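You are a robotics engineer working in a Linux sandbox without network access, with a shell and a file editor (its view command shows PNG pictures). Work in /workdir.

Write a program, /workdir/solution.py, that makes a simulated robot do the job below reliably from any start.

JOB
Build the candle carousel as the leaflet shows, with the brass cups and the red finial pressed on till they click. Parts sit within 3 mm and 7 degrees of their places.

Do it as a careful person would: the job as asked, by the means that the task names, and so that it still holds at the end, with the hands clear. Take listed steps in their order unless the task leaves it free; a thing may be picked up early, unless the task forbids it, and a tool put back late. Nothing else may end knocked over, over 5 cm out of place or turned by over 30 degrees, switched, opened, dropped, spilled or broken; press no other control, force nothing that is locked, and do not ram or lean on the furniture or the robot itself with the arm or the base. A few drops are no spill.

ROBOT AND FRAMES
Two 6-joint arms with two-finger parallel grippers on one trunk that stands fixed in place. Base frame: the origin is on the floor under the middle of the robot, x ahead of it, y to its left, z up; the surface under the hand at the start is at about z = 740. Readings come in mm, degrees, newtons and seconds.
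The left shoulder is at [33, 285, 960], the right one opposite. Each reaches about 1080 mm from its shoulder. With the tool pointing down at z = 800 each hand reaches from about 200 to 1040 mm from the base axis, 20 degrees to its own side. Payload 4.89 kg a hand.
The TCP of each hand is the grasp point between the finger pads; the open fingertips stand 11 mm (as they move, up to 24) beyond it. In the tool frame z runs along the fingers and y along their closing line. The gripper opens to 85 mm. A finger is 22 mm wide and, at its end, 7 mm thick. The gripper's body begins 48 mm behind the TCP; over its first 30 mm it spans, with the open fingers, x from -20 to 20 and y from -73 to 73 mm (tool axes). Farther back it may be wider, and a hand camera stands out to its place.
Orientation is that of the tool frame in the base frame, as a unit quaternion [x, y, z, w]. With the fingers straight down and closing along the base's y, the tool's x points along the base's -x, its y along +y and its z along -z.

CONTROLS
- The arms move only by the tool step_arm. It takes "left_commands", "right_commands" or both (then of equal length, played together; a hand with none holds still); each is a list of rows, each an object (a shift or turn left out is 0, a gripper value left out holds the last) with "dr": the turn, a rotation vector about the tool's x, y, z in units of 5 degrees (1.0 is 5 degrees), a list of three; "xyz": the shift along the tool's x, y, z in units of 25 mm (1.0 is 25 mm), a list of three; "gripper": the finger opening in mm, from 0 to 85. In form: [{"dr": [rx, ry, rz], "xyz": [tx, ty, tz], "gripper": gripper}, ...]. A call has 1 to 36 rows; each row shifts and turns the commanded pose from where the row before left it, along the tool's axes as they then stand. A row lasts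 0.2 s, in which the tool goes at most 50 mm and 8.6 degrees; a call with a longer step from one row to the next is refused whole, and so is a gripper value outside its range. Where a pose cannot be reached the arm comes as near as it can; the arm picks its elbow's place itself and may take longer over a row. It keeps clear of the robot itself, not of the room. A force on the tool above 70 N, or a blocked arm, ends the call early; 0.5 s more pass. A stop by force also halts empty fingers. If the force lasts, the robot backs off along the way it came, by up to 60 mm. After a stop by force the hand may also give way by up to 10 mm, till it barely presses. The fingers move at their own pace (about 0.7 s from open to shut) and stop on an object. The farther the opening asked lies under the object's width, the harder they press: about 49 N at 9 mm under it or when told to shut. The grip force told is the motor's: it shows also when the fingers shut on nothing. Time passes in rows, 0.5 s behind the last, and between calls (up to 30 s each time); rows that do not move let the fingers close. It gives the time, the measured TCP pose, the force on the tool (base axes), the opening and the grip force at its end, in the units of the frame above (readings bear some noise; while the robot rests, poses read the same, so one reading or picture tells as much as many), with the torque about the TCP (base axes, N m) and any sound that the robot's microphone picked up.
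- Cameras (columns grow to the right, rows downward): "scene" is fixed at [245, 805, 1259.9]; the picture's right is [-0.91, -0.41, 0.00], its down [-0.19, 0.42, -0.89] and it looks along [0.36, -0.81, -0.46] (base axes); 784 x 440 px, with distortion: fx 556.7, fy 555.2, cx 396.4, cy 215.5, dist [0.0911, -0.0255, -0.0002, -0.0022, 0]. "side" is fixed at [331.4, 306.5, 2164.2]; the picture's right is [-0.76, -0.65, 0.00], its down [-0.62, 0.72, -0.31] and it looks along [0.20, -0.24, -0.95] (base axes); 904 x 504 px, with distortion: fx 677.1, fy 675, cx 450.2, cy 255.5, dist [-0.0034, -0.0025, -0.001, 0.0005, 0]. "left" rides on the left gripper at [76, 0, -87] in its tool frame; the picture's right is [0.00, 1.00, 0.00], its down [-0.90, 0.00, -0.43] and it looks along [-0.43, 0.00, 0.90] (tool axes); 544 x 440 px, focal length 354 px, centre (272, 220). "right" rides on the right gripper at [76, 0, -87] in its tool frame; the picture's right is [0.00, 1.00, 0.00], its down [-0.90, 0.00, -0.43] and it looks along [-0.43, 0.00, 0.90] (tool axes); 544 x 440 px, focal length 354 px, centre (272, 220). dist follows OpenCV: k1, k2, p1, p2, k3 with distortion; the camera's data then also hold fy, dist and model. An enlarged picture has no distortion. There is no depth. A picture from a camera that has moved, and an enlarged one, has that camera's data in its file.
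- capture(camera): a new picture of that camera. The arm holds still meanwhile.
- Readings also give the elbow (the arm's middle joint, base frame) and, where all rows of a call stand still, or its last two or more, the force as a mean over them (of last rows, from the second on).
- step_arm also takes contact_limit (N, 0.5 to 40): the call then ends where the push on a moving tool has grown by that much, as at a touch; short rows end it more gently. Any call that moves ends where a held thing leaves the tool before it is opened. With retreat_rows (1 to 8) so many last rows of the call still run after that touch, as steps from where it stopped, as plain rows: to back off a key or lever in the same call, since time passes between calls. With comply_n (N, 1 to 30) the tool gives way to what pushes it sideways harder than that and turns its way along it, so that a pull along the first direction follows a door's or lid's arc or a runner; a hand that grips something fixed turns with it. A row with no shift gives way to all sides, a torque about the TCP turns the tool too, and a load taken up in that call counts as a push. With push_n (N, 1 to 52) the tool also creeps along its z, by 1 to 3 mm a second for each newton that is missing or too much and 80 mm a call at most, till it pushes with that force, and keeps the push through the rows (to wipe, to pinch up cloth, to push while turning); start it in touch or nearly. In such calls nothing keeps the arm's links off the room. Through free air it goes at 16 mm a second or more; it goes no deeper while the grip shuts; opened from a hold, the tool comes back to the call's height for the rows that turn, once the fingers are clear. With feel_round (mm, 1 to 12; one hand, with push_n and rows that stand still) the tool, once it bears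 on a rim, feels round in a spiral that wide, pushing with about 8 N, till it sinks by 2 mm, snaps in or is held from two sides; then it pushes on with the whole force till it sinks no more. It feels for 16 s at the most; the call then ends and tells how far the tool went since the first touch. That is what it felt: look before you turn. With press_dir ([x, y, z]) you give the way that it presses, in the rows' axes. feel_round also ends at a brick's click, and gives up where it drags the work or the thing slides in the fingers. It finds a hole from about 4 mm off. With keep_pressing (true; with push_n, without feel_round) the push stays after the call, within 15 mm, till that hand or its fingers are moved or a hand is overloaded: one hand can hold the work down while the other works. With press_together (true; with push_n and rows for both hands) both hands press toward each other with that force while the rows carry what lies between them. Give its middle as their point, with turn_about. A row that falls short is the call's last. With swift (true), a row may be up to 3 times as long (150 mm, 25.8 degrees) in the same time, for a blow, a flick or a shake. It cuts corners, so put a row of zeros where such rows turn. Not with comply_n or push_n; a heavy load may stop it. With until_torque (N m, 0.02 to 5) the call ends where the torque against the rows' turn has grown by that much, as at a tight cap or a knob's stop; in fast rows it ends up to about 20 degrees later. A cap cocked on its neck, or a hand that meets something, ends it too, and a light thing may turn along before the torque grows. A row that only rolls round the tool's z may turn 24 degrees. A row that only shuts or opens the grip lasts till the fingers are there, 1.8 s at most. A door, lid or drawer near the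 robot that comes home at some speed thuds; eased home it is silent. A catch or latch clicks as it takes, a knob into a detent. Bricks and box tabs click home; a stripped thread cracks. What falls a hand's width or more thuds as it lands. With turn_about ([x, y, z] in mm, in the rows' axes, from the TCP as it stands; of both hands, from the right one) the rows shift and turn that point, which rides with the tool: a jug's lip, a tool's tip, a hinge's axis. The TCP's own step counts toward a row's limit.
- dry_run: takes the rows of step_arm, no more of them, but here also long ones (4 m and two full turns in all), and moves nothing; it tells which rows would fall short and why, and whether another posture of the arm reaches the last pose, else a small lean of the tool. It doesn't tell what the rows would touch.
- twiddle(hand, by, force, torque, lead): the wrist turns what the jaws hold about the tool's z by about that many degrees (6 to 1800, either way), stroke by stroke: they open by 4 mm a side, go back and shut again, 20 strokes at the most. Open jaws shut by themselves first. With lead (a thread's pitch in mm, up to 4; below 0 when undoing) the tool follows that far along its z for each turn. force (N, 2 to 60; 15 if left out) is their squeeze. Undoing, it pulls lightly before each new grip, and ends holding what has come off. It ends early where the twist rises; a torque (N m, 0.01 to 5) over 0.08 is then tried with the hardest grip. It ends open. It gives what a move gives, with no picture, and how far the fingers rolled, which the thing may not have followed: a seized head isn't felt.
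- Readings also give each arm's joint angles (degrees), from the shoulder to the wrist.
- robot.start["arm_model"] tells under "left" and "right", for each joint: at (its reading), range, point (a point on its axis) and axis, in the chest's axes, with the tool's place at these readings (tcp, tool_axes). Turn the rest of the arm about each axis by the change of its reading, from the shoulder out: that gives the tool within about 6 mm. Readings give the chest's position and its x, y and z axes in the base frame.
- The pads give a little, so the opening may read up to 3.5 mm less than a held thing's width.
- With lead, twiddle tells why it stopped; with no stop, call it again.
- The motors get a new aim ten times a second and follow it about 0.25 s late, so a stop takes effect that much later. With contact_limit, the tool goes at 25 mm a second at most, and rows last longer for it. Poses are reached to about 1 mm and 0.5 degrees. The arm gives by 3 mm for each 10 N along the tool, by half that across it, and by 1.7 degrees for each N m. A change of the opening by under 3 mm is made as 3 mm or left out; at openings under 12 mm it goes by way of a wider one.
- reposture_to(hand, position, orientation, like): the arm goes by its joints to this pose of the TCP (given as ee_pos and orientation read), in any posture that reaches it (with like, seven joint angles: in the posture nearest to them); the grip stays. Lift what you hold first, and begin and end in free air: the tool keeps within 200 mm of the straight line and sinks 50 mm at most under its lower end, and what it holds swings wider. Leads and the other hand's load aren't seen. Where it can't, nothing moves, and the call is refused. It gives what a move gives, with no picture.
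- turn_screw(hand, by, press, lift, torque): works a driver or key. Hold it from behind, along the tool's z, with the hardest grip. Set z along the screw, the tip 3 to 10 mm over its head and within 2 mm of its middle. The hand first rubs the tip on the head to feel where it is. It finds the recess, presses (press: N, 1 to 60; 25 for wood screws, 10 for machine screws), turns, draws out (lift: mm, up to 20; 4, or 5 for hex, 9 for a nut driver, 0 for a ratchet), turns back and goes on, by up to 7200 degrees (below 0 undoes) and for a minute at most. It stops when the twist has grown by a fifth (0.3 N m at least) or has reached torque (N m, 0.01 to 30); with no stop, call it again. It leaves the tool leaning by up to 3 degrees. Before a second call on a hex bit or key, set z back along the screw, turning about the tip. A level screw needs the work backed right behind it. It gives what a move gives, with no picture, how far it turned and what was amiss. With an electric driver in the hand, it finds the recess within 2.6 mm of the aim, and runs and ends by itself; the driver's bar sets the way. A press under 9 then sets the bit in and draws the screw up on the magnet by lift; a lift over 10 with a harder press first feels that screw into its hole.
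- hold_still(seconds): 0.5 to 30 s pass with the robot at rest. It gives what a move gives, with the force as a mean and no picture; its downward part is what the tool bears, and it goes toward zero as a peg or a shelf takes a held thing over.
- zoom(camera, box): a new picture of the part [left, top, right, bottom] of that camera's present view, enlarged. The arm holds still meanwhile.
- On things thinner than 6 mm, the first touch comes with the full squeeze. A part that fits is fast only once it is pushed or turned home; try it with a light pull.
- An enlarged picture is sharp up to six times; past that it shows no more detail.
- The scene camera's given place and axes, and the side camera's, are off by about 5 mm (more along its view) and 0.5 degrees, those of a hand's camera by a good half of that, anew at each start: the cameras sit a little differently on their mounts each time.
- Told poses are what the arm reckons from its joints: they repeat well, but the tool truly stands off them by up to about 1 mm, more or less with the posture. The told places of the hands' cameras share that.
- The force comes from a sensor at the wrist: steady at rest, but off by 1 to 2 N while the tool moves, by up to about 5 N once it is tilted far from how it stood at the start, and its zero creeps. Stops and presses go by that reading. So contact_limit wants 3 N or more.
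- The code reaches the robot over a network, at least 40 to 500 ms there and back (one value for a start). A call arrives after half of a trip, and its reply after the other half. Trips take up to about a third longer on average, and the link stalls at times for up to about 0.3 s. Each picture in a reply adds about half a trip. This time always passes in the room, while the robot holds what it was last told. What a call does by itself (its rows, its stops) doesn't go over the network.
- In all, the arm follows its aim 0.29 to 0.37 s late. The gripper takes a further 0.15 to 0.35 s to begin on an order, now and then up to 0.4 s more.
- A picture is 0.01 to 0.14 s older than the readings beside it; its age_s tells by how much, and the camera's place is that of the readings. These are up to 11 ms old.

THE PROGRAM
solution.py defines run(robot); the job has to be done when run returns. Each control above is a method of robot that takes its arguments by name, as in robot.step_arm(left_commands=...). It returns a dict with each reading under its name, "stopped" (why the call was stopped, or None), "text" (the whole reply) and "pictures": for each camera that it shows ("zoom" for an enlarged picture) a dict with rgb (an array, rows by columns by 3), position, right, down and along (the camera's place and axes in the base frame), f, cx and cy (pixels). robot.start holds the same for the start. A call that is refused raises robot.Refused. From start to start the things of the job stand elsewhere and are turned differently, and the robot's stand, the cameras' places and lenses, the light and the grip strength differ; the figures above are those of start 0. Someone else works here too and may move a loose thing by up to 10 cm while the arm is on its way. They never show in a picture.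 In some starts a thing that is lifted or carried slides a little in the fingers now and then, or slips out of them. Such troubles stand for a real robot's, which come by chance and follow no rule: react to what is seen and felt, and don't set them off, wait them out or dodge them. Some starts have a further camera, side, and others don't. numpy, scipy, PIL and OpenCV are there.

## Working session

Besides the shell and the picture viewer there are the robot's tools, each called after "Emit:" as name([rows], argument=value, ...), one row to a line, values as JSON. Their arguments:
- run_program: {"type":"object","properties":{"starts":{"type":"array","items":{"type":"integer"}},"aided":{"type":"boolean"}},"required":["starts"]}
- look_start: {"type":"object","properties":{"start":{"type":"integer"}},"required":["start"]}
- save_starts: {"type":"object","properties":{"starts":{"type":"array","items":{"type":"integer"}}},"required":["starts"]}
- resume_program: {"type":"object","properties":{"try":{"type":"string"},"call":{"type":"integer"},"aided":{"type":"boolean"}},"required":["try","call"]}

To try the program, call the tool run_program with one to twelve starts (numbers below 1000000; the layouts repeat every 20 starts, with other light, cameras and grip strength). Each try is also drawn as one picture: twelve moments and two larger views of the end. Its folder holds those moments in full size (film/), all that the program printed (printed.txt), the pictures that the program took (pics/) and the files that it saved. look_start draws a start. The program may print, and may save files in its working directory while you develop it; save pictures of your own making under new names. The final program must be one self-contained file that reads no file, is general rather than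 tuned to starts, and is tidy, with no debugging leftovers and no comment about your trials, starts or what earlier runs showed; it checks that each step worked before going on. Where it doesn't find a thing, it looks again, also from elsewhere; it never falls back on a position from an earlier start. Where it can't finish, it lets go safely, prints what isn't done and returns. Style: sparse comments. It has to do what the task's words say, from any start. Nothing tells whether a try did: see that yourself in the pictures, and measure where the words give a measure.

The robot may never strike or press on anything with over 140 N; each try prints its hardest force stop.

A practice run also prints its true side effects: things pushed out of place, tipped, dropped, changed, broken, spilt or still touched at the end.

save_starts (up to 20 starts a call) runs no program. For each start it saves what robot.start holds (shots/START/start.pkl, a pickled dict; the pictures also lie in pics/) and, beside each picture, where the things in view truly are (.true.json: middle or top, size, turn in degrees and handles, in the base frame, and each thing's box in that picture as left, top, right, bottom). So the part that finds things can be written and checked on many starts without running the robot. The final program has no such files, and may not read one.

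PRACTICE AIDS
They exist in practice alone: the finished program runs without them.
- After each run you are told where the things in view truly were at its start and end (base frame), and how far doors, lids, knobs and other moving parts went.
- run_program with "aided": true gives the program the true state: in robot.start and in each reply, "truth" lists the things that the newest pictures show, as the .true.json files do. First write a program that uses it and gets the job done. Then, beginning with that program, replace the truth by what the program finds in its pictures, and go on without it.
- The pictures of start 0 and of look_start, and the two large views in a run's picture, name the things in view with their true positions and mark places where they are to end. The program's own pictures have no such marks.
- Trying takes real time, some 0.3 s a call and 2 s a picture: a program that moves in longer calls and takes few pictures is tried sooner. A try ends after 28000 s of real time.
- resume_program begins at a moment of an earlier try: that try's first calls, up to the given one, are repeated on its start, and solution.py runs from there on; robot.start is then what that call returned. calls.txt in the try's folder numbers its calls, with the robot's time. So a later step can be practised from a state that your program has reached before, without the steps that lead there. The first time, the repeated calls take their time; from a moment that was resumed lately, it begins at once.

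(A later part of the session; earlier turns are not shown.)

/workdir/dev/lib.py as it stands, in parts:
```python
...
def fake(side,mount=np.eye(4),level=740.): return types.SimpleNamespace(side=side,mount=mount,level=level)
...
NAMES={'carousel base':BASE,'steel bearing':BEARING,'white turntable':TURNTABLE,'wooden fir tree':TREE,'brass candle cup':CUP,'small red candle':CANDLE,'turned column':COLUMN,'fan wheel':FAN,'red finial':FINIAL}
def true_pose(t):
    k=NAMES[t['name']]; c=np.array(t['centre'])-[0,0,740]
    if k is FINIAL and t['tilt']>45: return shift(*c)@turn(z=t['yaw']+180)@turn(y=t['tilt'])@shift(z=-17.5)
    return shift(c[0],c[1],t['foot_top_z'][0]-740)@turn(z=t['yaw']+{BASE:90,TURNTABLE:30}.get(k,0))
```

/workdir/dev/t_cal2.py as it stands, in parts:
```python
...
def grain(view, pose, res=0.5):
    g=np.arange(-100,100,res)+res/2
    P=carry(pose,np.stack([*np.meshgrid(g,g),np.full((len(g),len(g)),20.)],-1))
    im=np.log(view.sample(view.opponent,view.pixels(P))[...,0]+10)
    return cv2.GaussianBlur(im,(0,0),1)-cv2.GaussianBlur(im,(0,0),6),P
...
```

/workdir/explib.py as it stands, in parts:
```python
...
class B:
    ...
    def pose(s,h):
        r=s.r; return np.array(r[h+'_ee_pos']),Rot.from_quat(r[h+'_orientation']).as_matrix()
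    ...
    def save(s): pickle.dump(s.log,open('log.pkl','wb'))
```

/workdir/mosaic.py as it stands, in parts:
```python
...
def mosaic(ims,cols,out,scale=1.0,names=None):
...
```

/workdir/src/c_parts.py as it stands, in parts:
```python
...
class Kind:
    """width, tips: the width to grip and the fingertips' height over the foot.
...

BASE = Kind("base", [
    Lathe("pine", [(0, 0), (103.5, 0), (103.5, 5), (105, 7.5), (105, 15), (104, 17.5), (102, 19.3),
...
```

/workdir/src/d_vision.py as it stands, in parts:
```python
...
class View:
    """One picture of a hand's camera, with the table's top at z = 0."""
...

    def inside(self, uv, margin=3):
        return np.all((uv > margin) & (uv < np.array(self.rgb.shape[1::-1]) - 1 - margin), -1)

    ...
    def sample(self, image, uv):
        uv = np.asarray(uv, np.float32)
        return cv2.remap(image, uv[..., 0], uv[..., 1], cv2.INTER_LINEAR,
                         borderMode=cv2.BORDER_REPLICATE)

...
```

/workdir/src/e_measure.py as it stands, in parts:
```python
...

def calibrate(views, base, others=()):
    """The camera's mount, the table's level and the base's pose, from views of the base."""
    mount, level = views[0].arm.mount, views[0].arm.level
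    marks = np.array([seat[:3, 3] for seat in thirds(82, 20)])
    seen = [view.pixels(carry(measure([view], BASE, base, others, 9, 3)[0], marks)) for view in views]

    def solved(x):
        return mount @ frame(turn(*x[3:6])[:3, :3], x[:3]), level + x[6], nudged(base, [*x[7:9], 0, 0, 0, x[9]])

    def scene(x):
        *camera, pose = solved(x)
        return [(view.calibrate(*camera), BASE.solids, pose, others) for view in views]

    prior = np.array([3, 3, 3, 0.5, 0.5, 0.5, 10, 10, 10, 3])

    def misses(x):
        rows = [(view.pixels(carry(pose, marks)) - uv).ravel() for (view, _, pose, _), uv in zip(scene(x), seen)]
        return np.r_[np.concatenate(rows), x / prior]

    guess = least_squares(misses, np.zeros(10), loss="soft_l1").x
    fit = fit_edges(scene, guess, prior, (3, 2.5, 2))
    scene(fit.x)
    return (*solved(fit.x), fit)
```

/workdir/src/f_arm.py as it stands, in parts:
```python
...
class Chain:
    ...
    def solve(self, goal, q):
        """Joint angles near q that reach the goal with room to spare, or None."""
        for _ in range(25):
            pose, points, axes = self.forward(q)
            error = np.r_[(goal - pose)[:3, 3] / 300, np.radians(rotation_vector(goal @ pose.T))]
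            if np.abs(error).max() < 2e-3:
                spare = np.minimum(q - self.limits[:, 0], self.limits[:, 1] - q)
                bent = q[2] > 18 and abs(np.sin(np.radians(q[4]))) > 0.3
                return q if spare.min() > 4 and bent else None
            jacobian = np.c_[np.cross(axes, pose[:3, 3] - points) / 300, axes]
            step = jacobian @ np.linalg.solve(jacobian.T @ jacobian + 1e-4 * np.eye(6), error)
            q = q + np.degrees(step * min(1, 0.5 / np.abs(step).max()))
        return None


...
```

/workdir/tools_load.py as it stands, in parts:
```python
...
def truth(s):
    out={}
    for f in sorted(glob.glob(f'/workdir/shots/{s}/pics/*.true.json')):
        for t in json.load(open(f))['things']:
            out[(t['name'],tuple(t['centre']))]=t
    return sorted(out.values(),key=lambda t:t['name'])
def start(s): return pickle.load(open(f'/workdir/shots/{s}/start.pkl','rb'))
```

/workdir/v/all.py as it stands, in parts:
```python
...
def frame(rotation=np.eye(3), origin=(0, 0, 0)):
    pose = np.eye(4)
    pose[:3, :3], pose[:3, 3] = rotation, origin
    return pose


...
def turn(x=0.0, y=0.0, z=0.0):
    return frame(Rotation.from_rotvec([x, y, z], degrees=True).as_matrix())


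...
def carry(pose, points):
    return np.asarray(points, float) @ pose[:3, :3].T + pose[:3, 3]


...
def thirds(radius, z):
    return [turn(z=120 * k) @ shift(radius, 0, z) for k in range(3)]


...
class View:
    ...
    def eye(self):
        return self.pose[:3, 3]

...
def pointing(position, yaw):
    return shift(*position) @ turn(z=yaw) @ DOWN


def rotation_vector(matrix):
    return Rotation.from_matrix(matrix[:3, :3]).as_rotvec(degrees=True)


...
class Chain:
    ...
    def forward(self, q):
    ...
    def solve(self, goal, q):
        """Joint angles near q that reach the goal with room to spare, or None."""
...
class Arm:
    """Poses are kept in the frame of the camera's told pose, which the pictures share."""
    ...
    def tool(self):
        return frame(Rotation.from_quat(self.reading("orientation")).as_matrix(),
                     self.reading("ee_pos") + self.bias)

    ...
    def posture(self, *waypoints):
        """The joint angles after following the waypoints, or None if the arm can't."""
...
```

View /workdir/start0/pics/000_scene.png

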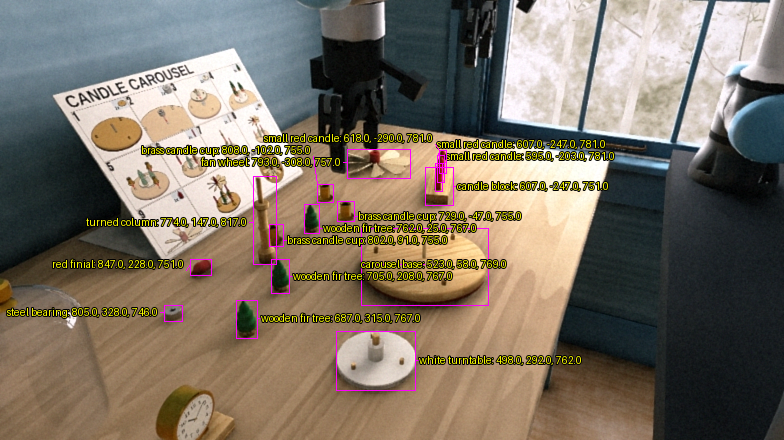

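```bash
cd /workdir; ls runs/005_start19 runs/005_start19/film runs/005_start19/pics; cat tools_load.py mosaic.py; cat runs/005_start19/calls.txt | head -8; python3 -c "
from tools_load import truth
for t in truth(0): print(t)
"
```

```text
runs/005_start19:
calls.txt
film
film.png
log.pkl
pics
printed.txt
solution.py

runs/005_start19/film:
00_0s.png
01_6s.png
02_19s.png
03_28s.png
04_36s.png
05_46s.png
06_63s.png
07_69s.png
08_79s.png
09_87s.png
10_107s.png
11_107s.png

runs/005_start19/pics:
000_left.json
000_left.png
000_right.json
000_right.png
000_scene.json
000_scene.png
000_side.json
000_side.png
004_left.json
004_left.png
007_left.json
007_left.png
011_zoom.json
011_zoom.png
013_zoom.json
013_zoom.png
016_zoom.json
016_zoom.png
020_zoom.json
020_zoom.png
023_zoom.json
023_zoom.png
025_zoom.json
025_zoom.png
029_right.json
029_right.png
032_right.json
032_right.png
036_zoom.json
036_zoom.png
038_zoom.json
038_zoom.png
041_zoom.json
041_zoom.png
045_zoom.json
045_zoom.png
048_zoom.json
048_zoom.png
050_zoom.json
050_zoom.png
import json,glob,pickle
def truth(s):
    out={}
    for f in sorted(glob.glob(f'/workdir/shots/{s}/pics/*.true.json')):
        for t in json.load(open(f))['things']:
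            out[(t['name'],tuple(t['centre']))]=t
    return sorted(out.values(),key=lambda t:t['name'])
def start(s): return pickle.load(open(f'/workdir/shots/{s}/start.pkl','rb'))
import pickle, sys, numpy as np, cv2
from PIL import Image
def mosaic(ims,cols,out,scale=1.0,names=None):
    ims=[cv2.resize(np.ascontiguousarray(i),None,fx=scale,fy=scale,interpolation=cv2.INTER_AREA) for i in ims]
    H=max(i.shape[0] for i in ims);W=max(i.shape[1] for i in ims)
    rows=(len(ims)+cols-1)//cols
    M=np.zeros((H*rows,W*cols,3),np.uint8)
    for k,i in enumerate(ims):
        i=i.copy()
        if names: cv2.putText(i,str(names[k]),(3,14),0,0.45,(0,255,255),1)
        M[k//cols*H:k//cols*H+i.shape[0],k%cols*W:k%cols*W+i.shape[1]]=i
    Image.fromarray(M).save(out)
1 6.0 s step_arm
2 9.2 s step_arm
3 9.3 s capture
4 12.6 s step_arm
5 12.8 s capture
6 16.4 s step_arm
7 18.6 s step_arm
8 18.8 s zoom
{'name': 'brass candle cup', 'centre': [729.0, -47.0, 755.0], 'size': [34.0, 34.0, 30.0], 'yaw': 123.0, 'tilt': 0, 'foot_top_z': [740.0, 770.0], 'box': [405, 221, 421, 237]}
{'name': 'brass candle cup', 'centre': [802.0, 91.0, 755.0], 'size': [34.0, 34.0, 30.0], 'yaw': 32.0, 'tilt': 0, 'foot_top_z': [740.0, 770.0], 'box': [340, 247, 354, 262]}
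{'name': 'brass candle cup', 'centre': [808.0, -102.0, 755.0], 'size': [34.0, 34.0, 30.0], 'yaw': 63.0, 'tilt': 0, 'foot_top_z': [740.0, 770.0], 'box': [395, 183, 410, 198]}
{'name': 'candle block', 'centre': [607.0, -247.0, 751.0], 'size': [144.0, 48.0, 22.0], 'yaw': 105.0, 'tilt': 0, 'foot_top_z': [740.0, 762.0], 'box': [489, 166, 534, 230]}
{'name': 'carousel base', 'centre': [523.0, 58.0, 769.0], 'size': [210.0, 210.0, 59.0], 'yaw': 44.0, 'tilt': 0, 'foot_top_z': [740.0, 799.0], 'box': [411, 274, 503, 372]}
{'name': 'fan wheel', 'centre': [793.0, -308.0, 757.0], 'size': [170.0, 170.0, 34.0], 'yaw': 75.0, 'tilt': 0, 'foot_top_z': [740.0, 774.0], 'box': [429, 100, 502, 166]}
{'name': 'red finial', 'centre': [847.0, 228.0, 751.0], 'size': [21.0, 21.0, 35.0], 'yaw': -93.0, 'tilt': 88, 'foot_top_z': [739.0, 762.0], 'box': [282, 278, 297, 293]}
{'name': 'small red candle', 'centre': [595.0, -203.0, 781.0], 'size': [14.0, 14.0, 70.0], 'yaw': 105.0, 'tilt': 0, 'foot_top_z': [746.0, 816.0], 'box': [500, 202, 509, 216]}
{'name': 'small red candle', 'centre': [607.0, -247.0, 781.0], 'size': [14.0, 14.0, 70.0], 'yaw': 105.0, 'tilt': 0, 'foot_top_z': [746.0, 816.0], 'box': [508, 184, 517, 199]}
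{'name': 'small red candle', 'centre': [618.0, -290.0, 781.0], 'size': [14.0, 14.0, 70.0], 'yaw': 105.0, 'tilt': 0, 'foot_top_z': [746.0, 816.0], 'box': [517, 167, 525, 183]}
{'name': 'steel bearing', 'centre': [805.0, 328.0, 746.0], 'size': [22.0, 22.0, 12.0], 'yaw': -58.0, 'tilt': 0, 'foot_top_z': [740.0, 752.0], 'box': [264, 329, 276, 340]}
{'name': 'turned column', 'centre': [774.0, 147.0, 817.0], 'size': [28.0, 28.0, 155.0], 'yaw': 72.0, 'tilt': 0, 'foot_top_z': [740.0, 895.0], 'box': [325, 258, 342, 287]}
{'name': 'white turntable', 'centre': [498.0, 292.0, 762.0], 'size': [104.0, 104.0, 44.0], 'yaw': 153.0, 'tilt': 0, 'foot_top_z': [740.0, 784.0], 'box': [379, 391, 415, 437]}
{'name': 'wooden fir tree', 'centre': [762.0, 25.0, 767.0], 'size': [27.0, 27.0, 55.0], 'yaw': -13.0, 'tilt': 0, 'foot_top_z': [740.0, 795.0], 'box': [373, 235, 386, 250]}
{'name': 'wooden fir tree', 'centre': [687.0, 315.0, 767.0], 'size': [27.0, 27.0, 55.0], 'yaw': 174.0, 'tilt': 0, 'foot_top_z': [740.0, 795.0], 'box': [307, 357, 321, 371]}
{'name': 'wooden fir tree', 'centre': [705.0, 208.0, 767.0], 'size': [27.0, 27.0, 55.0], 'yaw': 3.0, 'tilt': 0, 'foot_top_z': [740.0, 795.0], 'box': [336, 313, 349, 327]}
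```

```bash
cd /workdir; python3 -c "
from PIL import Image
im=Image.open('runs/005_start19/film.png'); print(im.size)
w,h=im.size
im.crop((0,int(h*0.55),w,h)).save('v/a.png')
"; python3 -c "
import json;d=json.load(open('/workdir/shots/0/pics/000_side.true.json'));print(d.keys()); print({k:v for k,v in d.items() if k!='things'})"
```

```text
(1280, 1000)
dict_keys(['time_s', 'things'])
{'time_s': 0.0}
```

View /workdir/v/a.png

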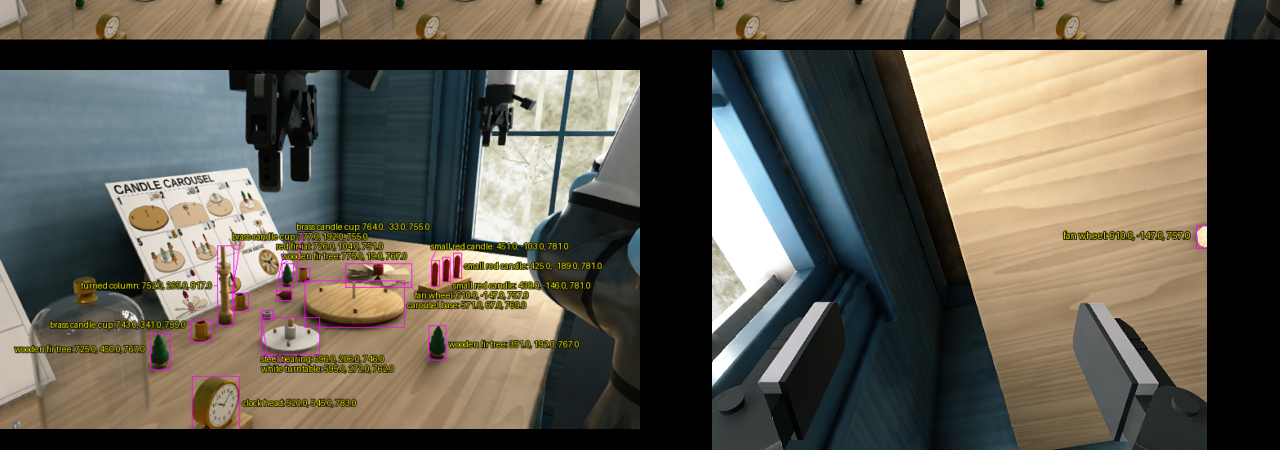

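```bash
cd /workdir/dev; cat > t_ik.py <<'E'
exec(open('lib.py').read())
s0=start(0); print(s0['arm_model']['left']['range'], s0['arm_model']['left']['at'])
print(set(t['name'] for s in range(20) for t in truth(s)))
R=types.SimpleNamespace(start=s0)
a=Arm(R,'left'); p,pts,ax=a.chain.forward(a.joints); print(p[:3,3],a.tool[:3,3]); print(pts-p[:3,3]); print(ax)
for s in range(20):
    R=types.SimpleNamespace(start=start(s)); arms=[Arm(R,k) for k in('left','right')]
    T=[t for t in truth(s) if t['name'] in NAMES]
    out=[]; t0=time.time()
    for t in T:
        P=true_pose(t); 
        pts=[P[:3,3]] if t['name']!='carousel base' else [(P@m)[:3,3] for m in thirds(82,20)]
        for q in pts:
            ok=''.join(a.side[0] for a in arms if all(a.posture(pointing([*q[:2],z],0)) is not None for z in (25,260)))
            if t['name']=='carousel base' or not ok: out.append((t['name'][-4:],ok))
            elif ok!='lr': out.append(ok)
    c=np.array([t['centre'][:2] for t in T if 'candle' not in t['name'][-6:]]); D=np.linalg.norm(c[:,None]-c,axis=2)+1e3*np.eye(len(c))
    print(s,len(T),out,round(D.min()),round(time.time()-t0,1))
E
python3 t_ik.py
```

```text
[[-170.0, 170.0], [-95.0, 112.0], [0.0, 0.0], [2.0, 164.0], [-66.0, 273.0], [-170.0, 170.0], [-175.0, 175.0]] [11.19, 13.0, 0.0, 99.58, 112.55, 89.99, 11.19]
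{'carousel base', 'brass candle cup', 'steel bearing', 'white turntable', 'fan wheel', 'clear dome', 'clock head', 'red finial', 'turned column', 'candle block', 'wooden fir tree', 'small red candle'}
[580.52 180.12 241.25] [580.8 180.1 241.5]
[[-520.42  239.68  -21.25]
 [-547.25  104.29  -21.25]
 [-428.03  214.27  392.85]
 [ -72.99  143.91  242.22]
 [ -97.71   19.32  242.22]
 [   0.27   -0.06  142.1 ]]
[[ 0.    0.   -1.  ]
 [ 0.19  0.98  0.  ]
 [ 0.19  0.98  0.  ]
 [-0.19 -0.98  0.  ]
 [ 0.98 -0.19 -0.  ]
 [ 0.   -0.    1.  ]]
0 15 ['l', 'r', ('base', 'lr'), ('base', 'lr'), ('base', 'lr'), 'r', 'l', 'r', 'r', 'l', 'l', 'l', 'l', 'l'] 63 0.1
1 15 ['r', 'r', ('base', 'lr'), ('base', 'lr'), ('base', 'lr'), 'r', 'l', 'r', 'l', 'l', 'l'] 63 0.1
2 15 ['l', 'r', ('base', 'lr'), ('base', 'lr'), ('base', 'lr'), 'r', 'l', 'l', 'l'] 61 0.1
3 15 ['l', 'r', 'l', ('base', 'lr'), ('base', 'lr'), ('base', 'lr'), 'r', 'l', 'r', 'l', 'l', 'l'] 58 0.1
4 15 ['l', (' cup', ''), 'r', ('base', 'lr'), ('base', 'lr'), ('base', 'lr'), 'r', 'l', 'r', 'r', 'r', 'l', ('lumn', ''), 'l', ('tree', ''), 'l', 'l'] 70 0.2
5 15 ['l', 'r', 'l', ('base', 'lr'), ('base', 'lr'), ('base', 'lr'), 'r', 'l', 'l', 'l', 'l'] 67 0.1
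6 15 ['l', 'l', 'l', ('base', 'lr'), ('base', 'lr'), ('base', 'lr'), 'r', 'l', 'r', 'l', 'l', 'l', 'l'] 49 0.1
7 15 ['r', 'r', ('base', 'lr'), ('base', 'lr'), ('base', 'lr'), 'r', 'l', 'l'] 61 0.1
8 15 [('base', 'lr'), ('base', 'lr'), ('base', 'lr'), 'r', 'l', 'r', 'r', 'r', 'l'] 57 0.1
9 15 [(' cup', ''), 'l', (' cup', ''), ('base', 'lr'), ('base', 'lr'), ('base', 'lr'), 'r', ('nial', ''), 'l', ('lumn', ''), 'l', ('tree', ''), 'l', 'l'] 53 0.1
10 15 ['l', (' cup', ''), ('base', 'l'), ('base', 'lr'), ('base', 'lr'), 'r', 'l', ('lumn', ''), 'l', ('tree', ''), 'l'] 59 0.1
11 15 ['l', (' cup', ''), 'l', ('base', 'l'), ('base', 'l'), ('base', 'lr'), 'r', 'l', 'l', 'l', 'l', 'l', 'l'] 56 0.1
12 15 ['r', ('base', 'lr'), ('base', 'lr'), ('base', 'lr'), 'r', 'r', 'l', 'l', 'l', 'l', 'l'] 53 0.1
13 15 ['l', 'l', ('base', 'lr'), ('base', 'lr'), ('base', 'lr'), 'r', 'l', ('ring', ''), 'l', 'l', 'l', 'l', 'l'] 67 0.1
14 15 ['l', 'l', ('base', 'lr'), ('base', 'lr'), ('base', 'lr'), 'r', 'l', 'l', 'l', 'l', 'l', 'l', 'l'] 49 0.1
15 15 ['l', (' cup', ''), (' cup', ''), ('base', 'l'), ('base', 'lr'), ('base', 'lr'), 'r', 'l', 'l', 'l', 'l', 'l', 'l'] 59 0.2
16 15 [('base', 'lr'), ('base', 'lr'), ('base', 'lr'), 'r', 'l', 'l', 'l', 'l', 'l', 'l'] 88 0.1
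17 15 ['l', 'l', 'r', ('base', 'lr'), ('base', 'lr'), ('base', 'lr'), 'r', 'l', 'l', 'l', 'l', 'l', 'l'] 61 0.1
18 15 [(' cup', ''), 'l', 'l', ('base', ''), ('base', 'lr'), ('base', 'lr'), 'r', 'l', 'l', ('lumn', ''), 'l', 'l'] 67 0.2
19 15 ['l', 'l', 'r', ('base', 'lr'), ('base', 'lr'), ('base', 'lr'), 'l', 'l', 'l', 'l'] 53 0.1
```

```bash
cd /workdir/dev; cat > t_ik2.py <<'E'
exec(open('lib.py').read())
s0=start(0)
R=types.SimpleNamespace(start=s0)
a=Arm(R,'left'); P=a.chain.points; print(P, a.chain.tool[:3,3])
L1=np.linalg.norm(np.cross(P[2]-P[1],a.chain.axes[1])); L2=np.linalg.norm(np.cross(P[3]-P[2],a.chain.axes[1])); print(L1,L2)
for z in (25,100,180,260,330):
    print(z,[ (e,round(float(np.hypot(np.sqrt(L1**2+L2**2+2*L1*L2*np.cos(np.radians(e))-(z+242-220)**2)+0,127)))) for e in (2,10,18)])
for z in (25,140,260,330):
  r=600
  while a.posture(pointing([33+r,285,z],0)) is not None: r+=2
  print(z,r)
for s in range(20):
    R=types.SimpleNamespace(start=start(s)); arms=[Arm(R,k) for k in('left','right')]
    T=[t for t in truth(s) if t['name'] in NAMES]
    out=[]
    for t in T:
        P=true_pose(t); 
        pts=[P[:3,3]] if t['name']!='carousel base' else [(P@m)[:3,3] for m in thirds(82,20)]
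        for q in pts:
            d=min(np.linalg.norm(q[:2]-a.chain.points[0,:2]) for a in arms)
            if d>770: out.append((t['name'][-4:],round(d)))
    b=[t for t in T if t['name']=='carousel base'][0]['centre']
    print(s,[round(np.linalg.norm(np.array(b[:2])-a.chain.points[0,:2])) for a in arms],out)
E
python3 t_ik2.py
```

```text
[[ 60.1 419.8 220. ]
 [ 33.3 284.4 220. ]
 [152.5 394.4 634.1]
 [507.6 324.1 483.6]
 [482.9 199.5 483.6]
 [581.  180.1 383.6]] [580.9 180.1 241.5]
424.98802586548913 392.03105546433875
25 [(2, 825), (10, 822), (18, 816)]
100 [(2, 818), (10, 815), (18, 808)]
180 [(2, 802), (10, 799), (18, 792)]
260 [(2, 777), (10, 774), (18, 767)]
330 [(2, 748), (10, 745), (18, 737)]
25 866
140 872
260 862
330 848
0 [588, 666] [(' cup', 811), (' cup', 813), ('nial', 813), ('tree', 805)]
1 [725, 639] [(' cup', 791), ('tree', 772)]
2 [715, 658] [(' cup', 805), (' cup', 798)]
3 [668, 693] [(' cup', 797), ('tree', 789)]
4 [730, 735] [(' cup', 852), (' cup', 799), ('base', 799), ('lumn', 902), ('tree', 855)]
5 [676, 761] [(' cup', 815)]
6 [656, 675] []
7 [699, 662] [('tree', 804)]
8 [736, 635] [(' cup', 796)]
9 [567, 722] [(' cup', 847), (' cup', 873), ('heel', 790), ('nial', 823), ('lumn', 838), ('tree', 867)]
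10 [725, 802] [(' cup', 826), ('base', 798), ('nial', 822), ('lumn', 842), ('tree', 834), ('tree', 800)]
11 [559, 815] [(' cup', 805), (' cup', 838), (' cup', 828), ('ring', 784), ('lumn', 814), ('tree', 791)]
12 [564, 633] [(' cup', 787), ('nial', 817), ('lumn', 774)]
13 [709, 732] [(' cup', 828), ('base', 778), ('nial', 786), ('ring', 830)]
14 [639, 725] [(' cup', 815), (' cup', 782)]
15 [690, 775] [(' cup', 834), (' cup', 872)]
16 [639, 725] []
17 [664, 737] [(' cup', 804), ('tree', 783)]
18 [793, 814] [(' cup', 890), (' cup', 794), ('base', 865), ('ring', 818), ('lumn', 849)]
19 [621, 706] [(' cup', 803), ('tree', 820)]
```

```bash
cd /workdir/dev; cat > t_ik3.py <<'E'
exec(open('lib.py').read())
s0=start(0)
R=types.SimpleNamespace(start=s0)
a=Arm(R,'left'); q=a.joints
for r in range(700,900,12):
    q2=a.chain.solve(pointing([33+r,285,25],0),q)
    print(r,round(np.hypot(r-27,135)),q2)
    if q2 is None: break
    q=q2
print(s0['arm_model']['left'])
E
python3 t_ik3.py
```

```text
700 686 [ -2.13  47.88  76.44 108.01  83.93  -0.33]
712 698 [ -2.04  49.31  73.59 106.53  84.04  -0.54]
724 710 [ -1.97  50.8   70.63 104.99  84.15  -0.75]
736 722 [ -1.9   52.34  67.55 103.4   84.26  -0.96]
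748 734 [ -1.83  53.94  64.36 101.75  84.36  -1.16]
760 745 [ -1.77  55.61  61.02 100.02  84.46  -1.36]
772 757 [-1.71 57.35 57.51 98.2  84.56 -1.55]
784 769 [-1.65 59.19 53.81 96.29 84.66 -1.75]
796 781 [-1.59 61.15 49.86 94.25 84.76 -1.93]
808 793 [-1.54 63.25 45.61 92.05 84.85 -2.12]
820 804 [-1.49 65.66 40.7  89.51 84.95 -2.31]
832 816 [-1.44 68.26 35.4  86.77 85.04 -2.5 ]
844 828 [-1.39 71.3  29.2  83.56 85.13 -2.68]
856 840 [-1.34 75.13 21.34 79.5  85.22 -2.86]
868 852 None
{'at': [11.19, 13.0, 0.0, 99.58, 112.55, 89.99, 11.19], 'range': [[-170.0, 170.0], [-95.0, 112.0], [0.0, 0.0], [2.0, 164.0], [-66.0, 273.0], [-170.0, 170.0], [-175.0, 175.0]], 'point': [[60.0, 420.0, 0.0], [33.2, 284.6, 0.0], [33.2, 284.6, 0.0], [152.4, 394.6, 414.1], [507.5, 324.3, 263.6], [482.8, 199.7, 263.6], [580.9, 180.3, 163.6]], 'axis': [[0.0, 0.0, -1.0], [0.1941, 0.981, 0.0], [0.0, 0.0, 0.0], [0.1941, 0.981, 0.0], [-0.1941, -0.981, 0.0], [0.981, -0.1941, -0.0005], [0.0005, 0.0, 1.0]], 'slides': [False, False, False, False, False, False, False], 'tcp': [580.8, 180.3, 21.5], 'tool_axes': [[-1.0, 0.0001, 0.0005], [0.0001, 1.0, 0.0], [-0.0005, 0.0, -1.0]]}
```

```bash
cd /workdir/dev; sed -i 's/rotation_vector(goal @ pose.T)/rotation_vector(goal @ inverse(pose))/' ../src/f_arm.py; sed -i 's/range(700,900,12)/range(820,1000,12)/; /arm_model/d' t_ik3.py; python3 t_ik3.py; python3 t_ik.py | tail -20 | sed "s/('base', 'lr'), //g"
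```

```text
820 804 [  0.05  55.72  63.66 119.38  90.     0.06]
832 816 [  0.05  57.33  60.4  117.73  90.     0.06]
844 828 [  0.05  59.02  56.97 115.99  90.     0.06]
856 840 [  0.05  60.8   53.35 114.15  90.     0.06]
868 852 [  0.05  62.69  49.49 112.18  90.     0.06]
880 864 [  0.05  64.73  45.33 110.06  90.     0.06]
892 875 [  0.05  67.07  40.55 107.61  90.     0.05]
904 887 [  0.05  69.59  35.37 104.96  90.     0.05]
916 899 [  0.05  72.53  29.33 101.86  90.     0.05]
928 911 [ 0.05 76.22 21.73 97.95 90.    0.05]
940 923 None
0 15 ['l', 'r', 'r', 'l', 'r', 'l', 'l', 'l', 'l'] 63 0.1
1 15 ['r', 'r', 'r', 'l', 'r', 'l', 'l'] 63 0.1
2 15 ['r', 'l', 'l'] 61 0.1
3 15 ['l', 'l', 'r', 'l', 'l', 'l'] 58 0.1
4 15 ['l', 'l', 'r', 'r', 'l', 'r', 'r', 'l', ('lumn', ''), 'l', 'l', 'l'] 70 0.1
5 15 ['l', 'r', 'l', 'l', 'l', 'l'] 67 0.1
6 15 ['l', 'l', 'l', 'r', 'l', 'l', 'l', 'l'] 49 0.1
7 15 ['r', 'r'] 61 0.1
8 15 ['r', 'l', 'r', 'l'] 57 0.1
9 15 ['l', 'l', (' cup', ''), 'r', 'l', 'l', 'l', 'l', ('tree', ''), 'l', 'l'] 53 0.1
10 15 ['l', 'l', ('base', 'l'), 'r', 'l', 'l', 'l', 'l', 'l'] 59 0.1
11 15 ['l', 'l', 'l', 'r', 'l', 'l', 'l', 'l', 'l', 'l'] 56 0.1
12 15 ['r', 'r', 'r', 'l', 'l', 'l', 'l'] 53 0.1
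13 15 ['l', 'l', 'r', 'l', 'r', 'l', 'l', 'l', 'l'] 67 0.1
14 15 ['l', 'r', 'l', 'l', 'l', 'l', 'l'] 49 0.1
15 15 ['l', 'l', (' cup', ''), 'r', 'l', 'l', 'l', 'l', 'l'] 59 0.1
16 15 ['r', 'l', 'l', 'l', 'l'] 88 0.1
17 15 ['l', 'r', 'r', 'l', 'l', 'l', 'l', 'l', 'l'] 61 0.1
18 15 [(' cup', ''), 'l', 'l', ('base', 'l'), 'r', 'l', 'l', 'l', 'l', 'l'] 67 0.2
19 15 ['l', 'l', 'l', 'l', 'l', 'l'] 53 0.1
```

```bash
cd /workdir/dev; python3 - <<'E'
exec(open('lib.py').read())
for s in (0,4,9,18,19):
    print(s,[ (t['name'],t['centre'],t['size'],t['yaw']) for t in truth(s) if t['name'] in('clear dome','clock head')])
L=pickle.load(open('../runs/005_start19/log.pkl','rb'))
vs=[d for d in L['views'] if d['tag']=='survey']
mosaic([d['picture']['rgb'] for d in vs],2,'../v/a.png')
E
```

```text
0 []
4 [('clear dome', [795.0, 480.0, 834.0], [132.0, 132.0, 189.0], 90.0)]
9 []
18 []
19 [('clear dome', [695.0, 580.0, 834.0], [132.0, 132.0, 189.0], 90.0)]
```

View /workdir/v/a.png

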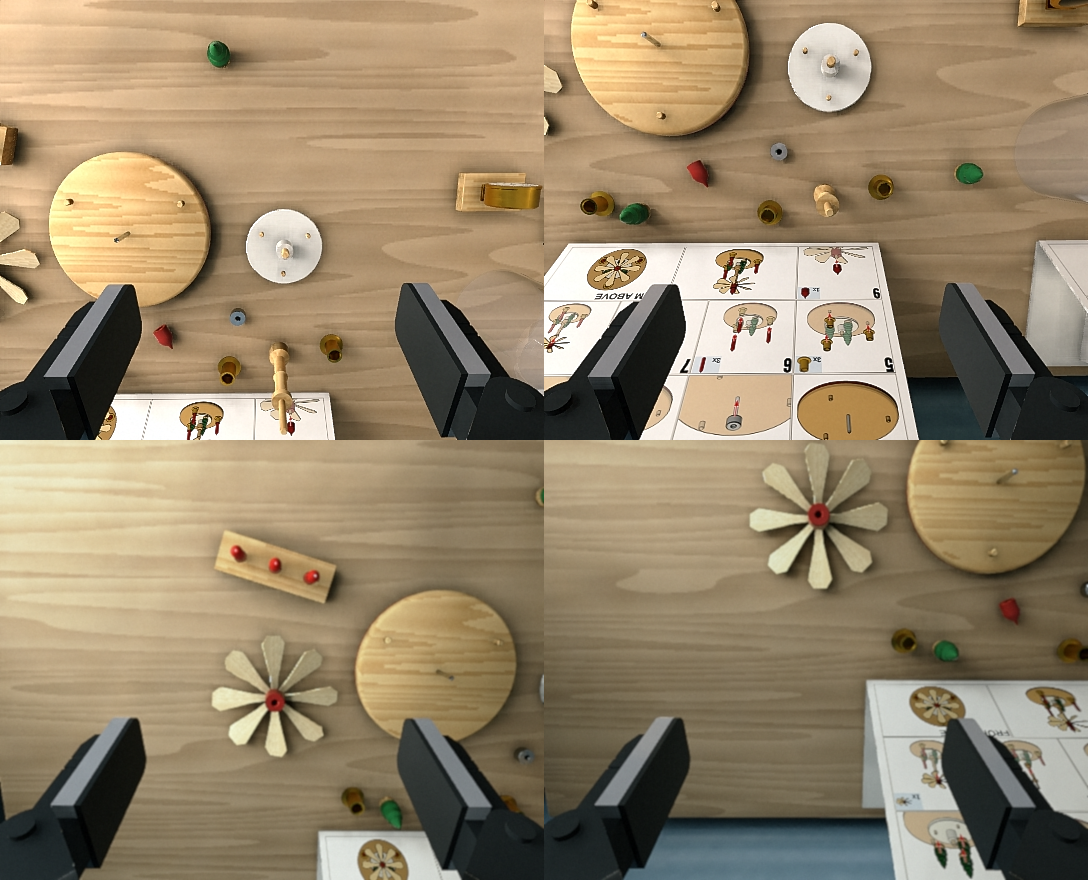

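```bash
cd /workdir; python3 - <<'E'
import re
s=open('src/e_measure.py').read()
s=s[:s.index('def calibrate(views')]
s+='''def grain(view, points):
    """The wood's grain at a grid of points, evened out for light."""
    image = np.log(view.sample(view.opponent, view.pixels(points))[..., 0] + 10)
    return cv2.GaussianBlur(image, (0, 0), 1) - cv2.GaussianBlur(image, (0, 0), 6)


def patch_offset(patch, area):
    """Where a patch lies in a larger area, from its middle; None if that is unclear."""
    scores = cv2.matchTemplate(area, patch, cv2.TM_CCOEFF_NORMED)
    row, column = np.unravel_index(scores[1:-1, 1:-1].argmax(), np.subtract(scores.shape, 2))
    s = scores[row:row + 3, column:column + 3]
    twist = (s[2, 2] + s[0, 0] - s[0, 2] - s[2, 0]) / 4
    bend = -np.array([[s[1] @ [1, -2, 1], twist], [twist, s[:, 1] @ [1, -2, 1]]])
    if s[1, 1] < 0.7 or np.linalg.eigvalsh(bend)[0] < 0.001:
        return None
    slope = np.array([s[1, 2] - s[1, 0], s[2, 1] - s[0, 1]]) / 2
    return np.array([column, row]) + 1 - len(scores) // 2 + np.linalg.solve(bend, slope)


def camera_mount(views, base):
    """How the camera sits on the hand, such that all views agree on the base's grain; or None."""
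    steps = np.arange(-200, 201) / 2
    grid = carry(base, np.stack([*np.meshgrid(steps, steps), np.full((401, 401), BASE_TOP)], -1))
    spots = [(i, j) for i in range(75, 326, 25) for j in range(75, 326, 25)
             if 60 < np.hypot(i - 200, j - 200) < 132]

    def mounted(x):
        return [view.calibrate(frame(turn(*x[3:])[:3, :3], x[:3]), view.arm.level) for view in views]

    def misses(x):
        places = np.array([view.on_level(uv, BASE_TOP) for view, uv in zip(mounted(x), pixels)])
        return (places - places.mean(0))[..., :2].ravel()

    x = np.zeros(6)
    for reach in (44, 24):
        images, matches = [grain(view, grid) for view in mounted(x)], []
        for i, j in spots:
            offsets = [patch_offset(images[0][i - 20:i + 21, j - 20:j + 21],
                                    image[i - reach:i + reach + 1, j - reach:j + reach + 1]) for image in images]
            if all(offset is not None for offset in offsets):
                matches.append([view.pixels(grid[i, j] + base[:3, :2] @ offset / 2)
                                for view, offset in zip(views, offsets)])
        if len(matches) < 8:
            return None
        pixels = np.swapaxes(matches, 0, 1)
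        x = least_squares(misses, x, loss="soft_l1", f_scale=0.2).x
    return frame(turn(*x[3:])[:3, :3], x[:3]) if np.median(np.abs(misses(x))) < 0.3 else None
'''
open('src/e_measure.py','w').write(s)
s=open('src/d_vision.py').read()
s=s.replace('''    def inside(self''','''    def on_level(self, uv, z):
        """The points at height z that these pixels show."""
        rays = np.c_[(uv - self.middle) / self.f, np.ones(len(uv))] @ self.pose[:3, :3].T
        return self.eye + rays * (z - self.eye[2]) / rays[:, 2:]

    def inside(self''')
open('src/d_vision.py','w').write(s)
s=open('src/c_parts.py').read()
s=s.replace('BASE = Kind("base"','BASE_TOP = 20.0\nBASE = Kind("base"')
open('src/c_parts.py','w').write(s)
E
cd dev; cat > t_cal3.py <<'E'
exec(open('lib.py').read())
L=pickle.load(open('../runs/005_start19/log.pkl','rb'))
B=[t for t in L['truth'] if t['name']=='carousel base'][0]
for side in('left','right'):
    a=fake(side); vs=[View(d['picture'],a,d['gap']) for d in L['views'] if d['tag']=='cal' and d['side']==side]
    t=time.time(); m=camera_mount(vs,true_pose(B)); print(m[:3,3],rotation_vector(m),time.time()-t)
    a.mount=m
    vs=[View(d['picture'],a,d['gap']) for d in L['views'] if d['tag']=='survey' and d['side']==side]
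    v=vs[1]
    if side=='left':
        print(v.on_level(np.array([[569-544,243],[878-544,243],[1038-544,240],[1038-544,366]]),0))
        L0=v
    else:
        print(v.on_level(np.array([[866-544,681-440],[863-544,807-440]]),0))
        # leaflet lean: side edge lies in plane y = const
        y=v.on_level(np.array([[866-544,681-440]]),0)[0,1]
        uv=np.array([[896-544,879-440]]); a0=v.on_level(uv,0)[0]; print('edge',v.eye+(a0-v.eye)*(y-v.eye[1])/(a0[1]-v.eye[1]))
v=L0; y=v.on_level(np.array([[878-544,243]]),0)[0,1]; a0=v.on_level(np.array([[917-544,438]]),0)[0]; print('edge',v.eye+(a0-v.eye)*(y-v.eye[1])/(a0[1]-v.eye[1]))
E
python3 t_cal3.py
```

```text
[ 0.3  -1.68  5.51] [0.07 0.43 0.24] 0.5962450504302979
[[ 818.18  -83.2     0.  ]
 [ 820.87  341.      0.  ]
 [ 817.99  563.13    0.  ]
 [1010.82  584.76    0.  ]]
[-0.51 -1.72  7.76] [-0.1   0.03 -0.58] 0.495197057723999
[[ 818.05  -80.66    0.  ]
 [1009.06  -78.62    0.  ]]
edge [936.81 -80.66 212.07]
edge [944.14 341.   205.39]
```

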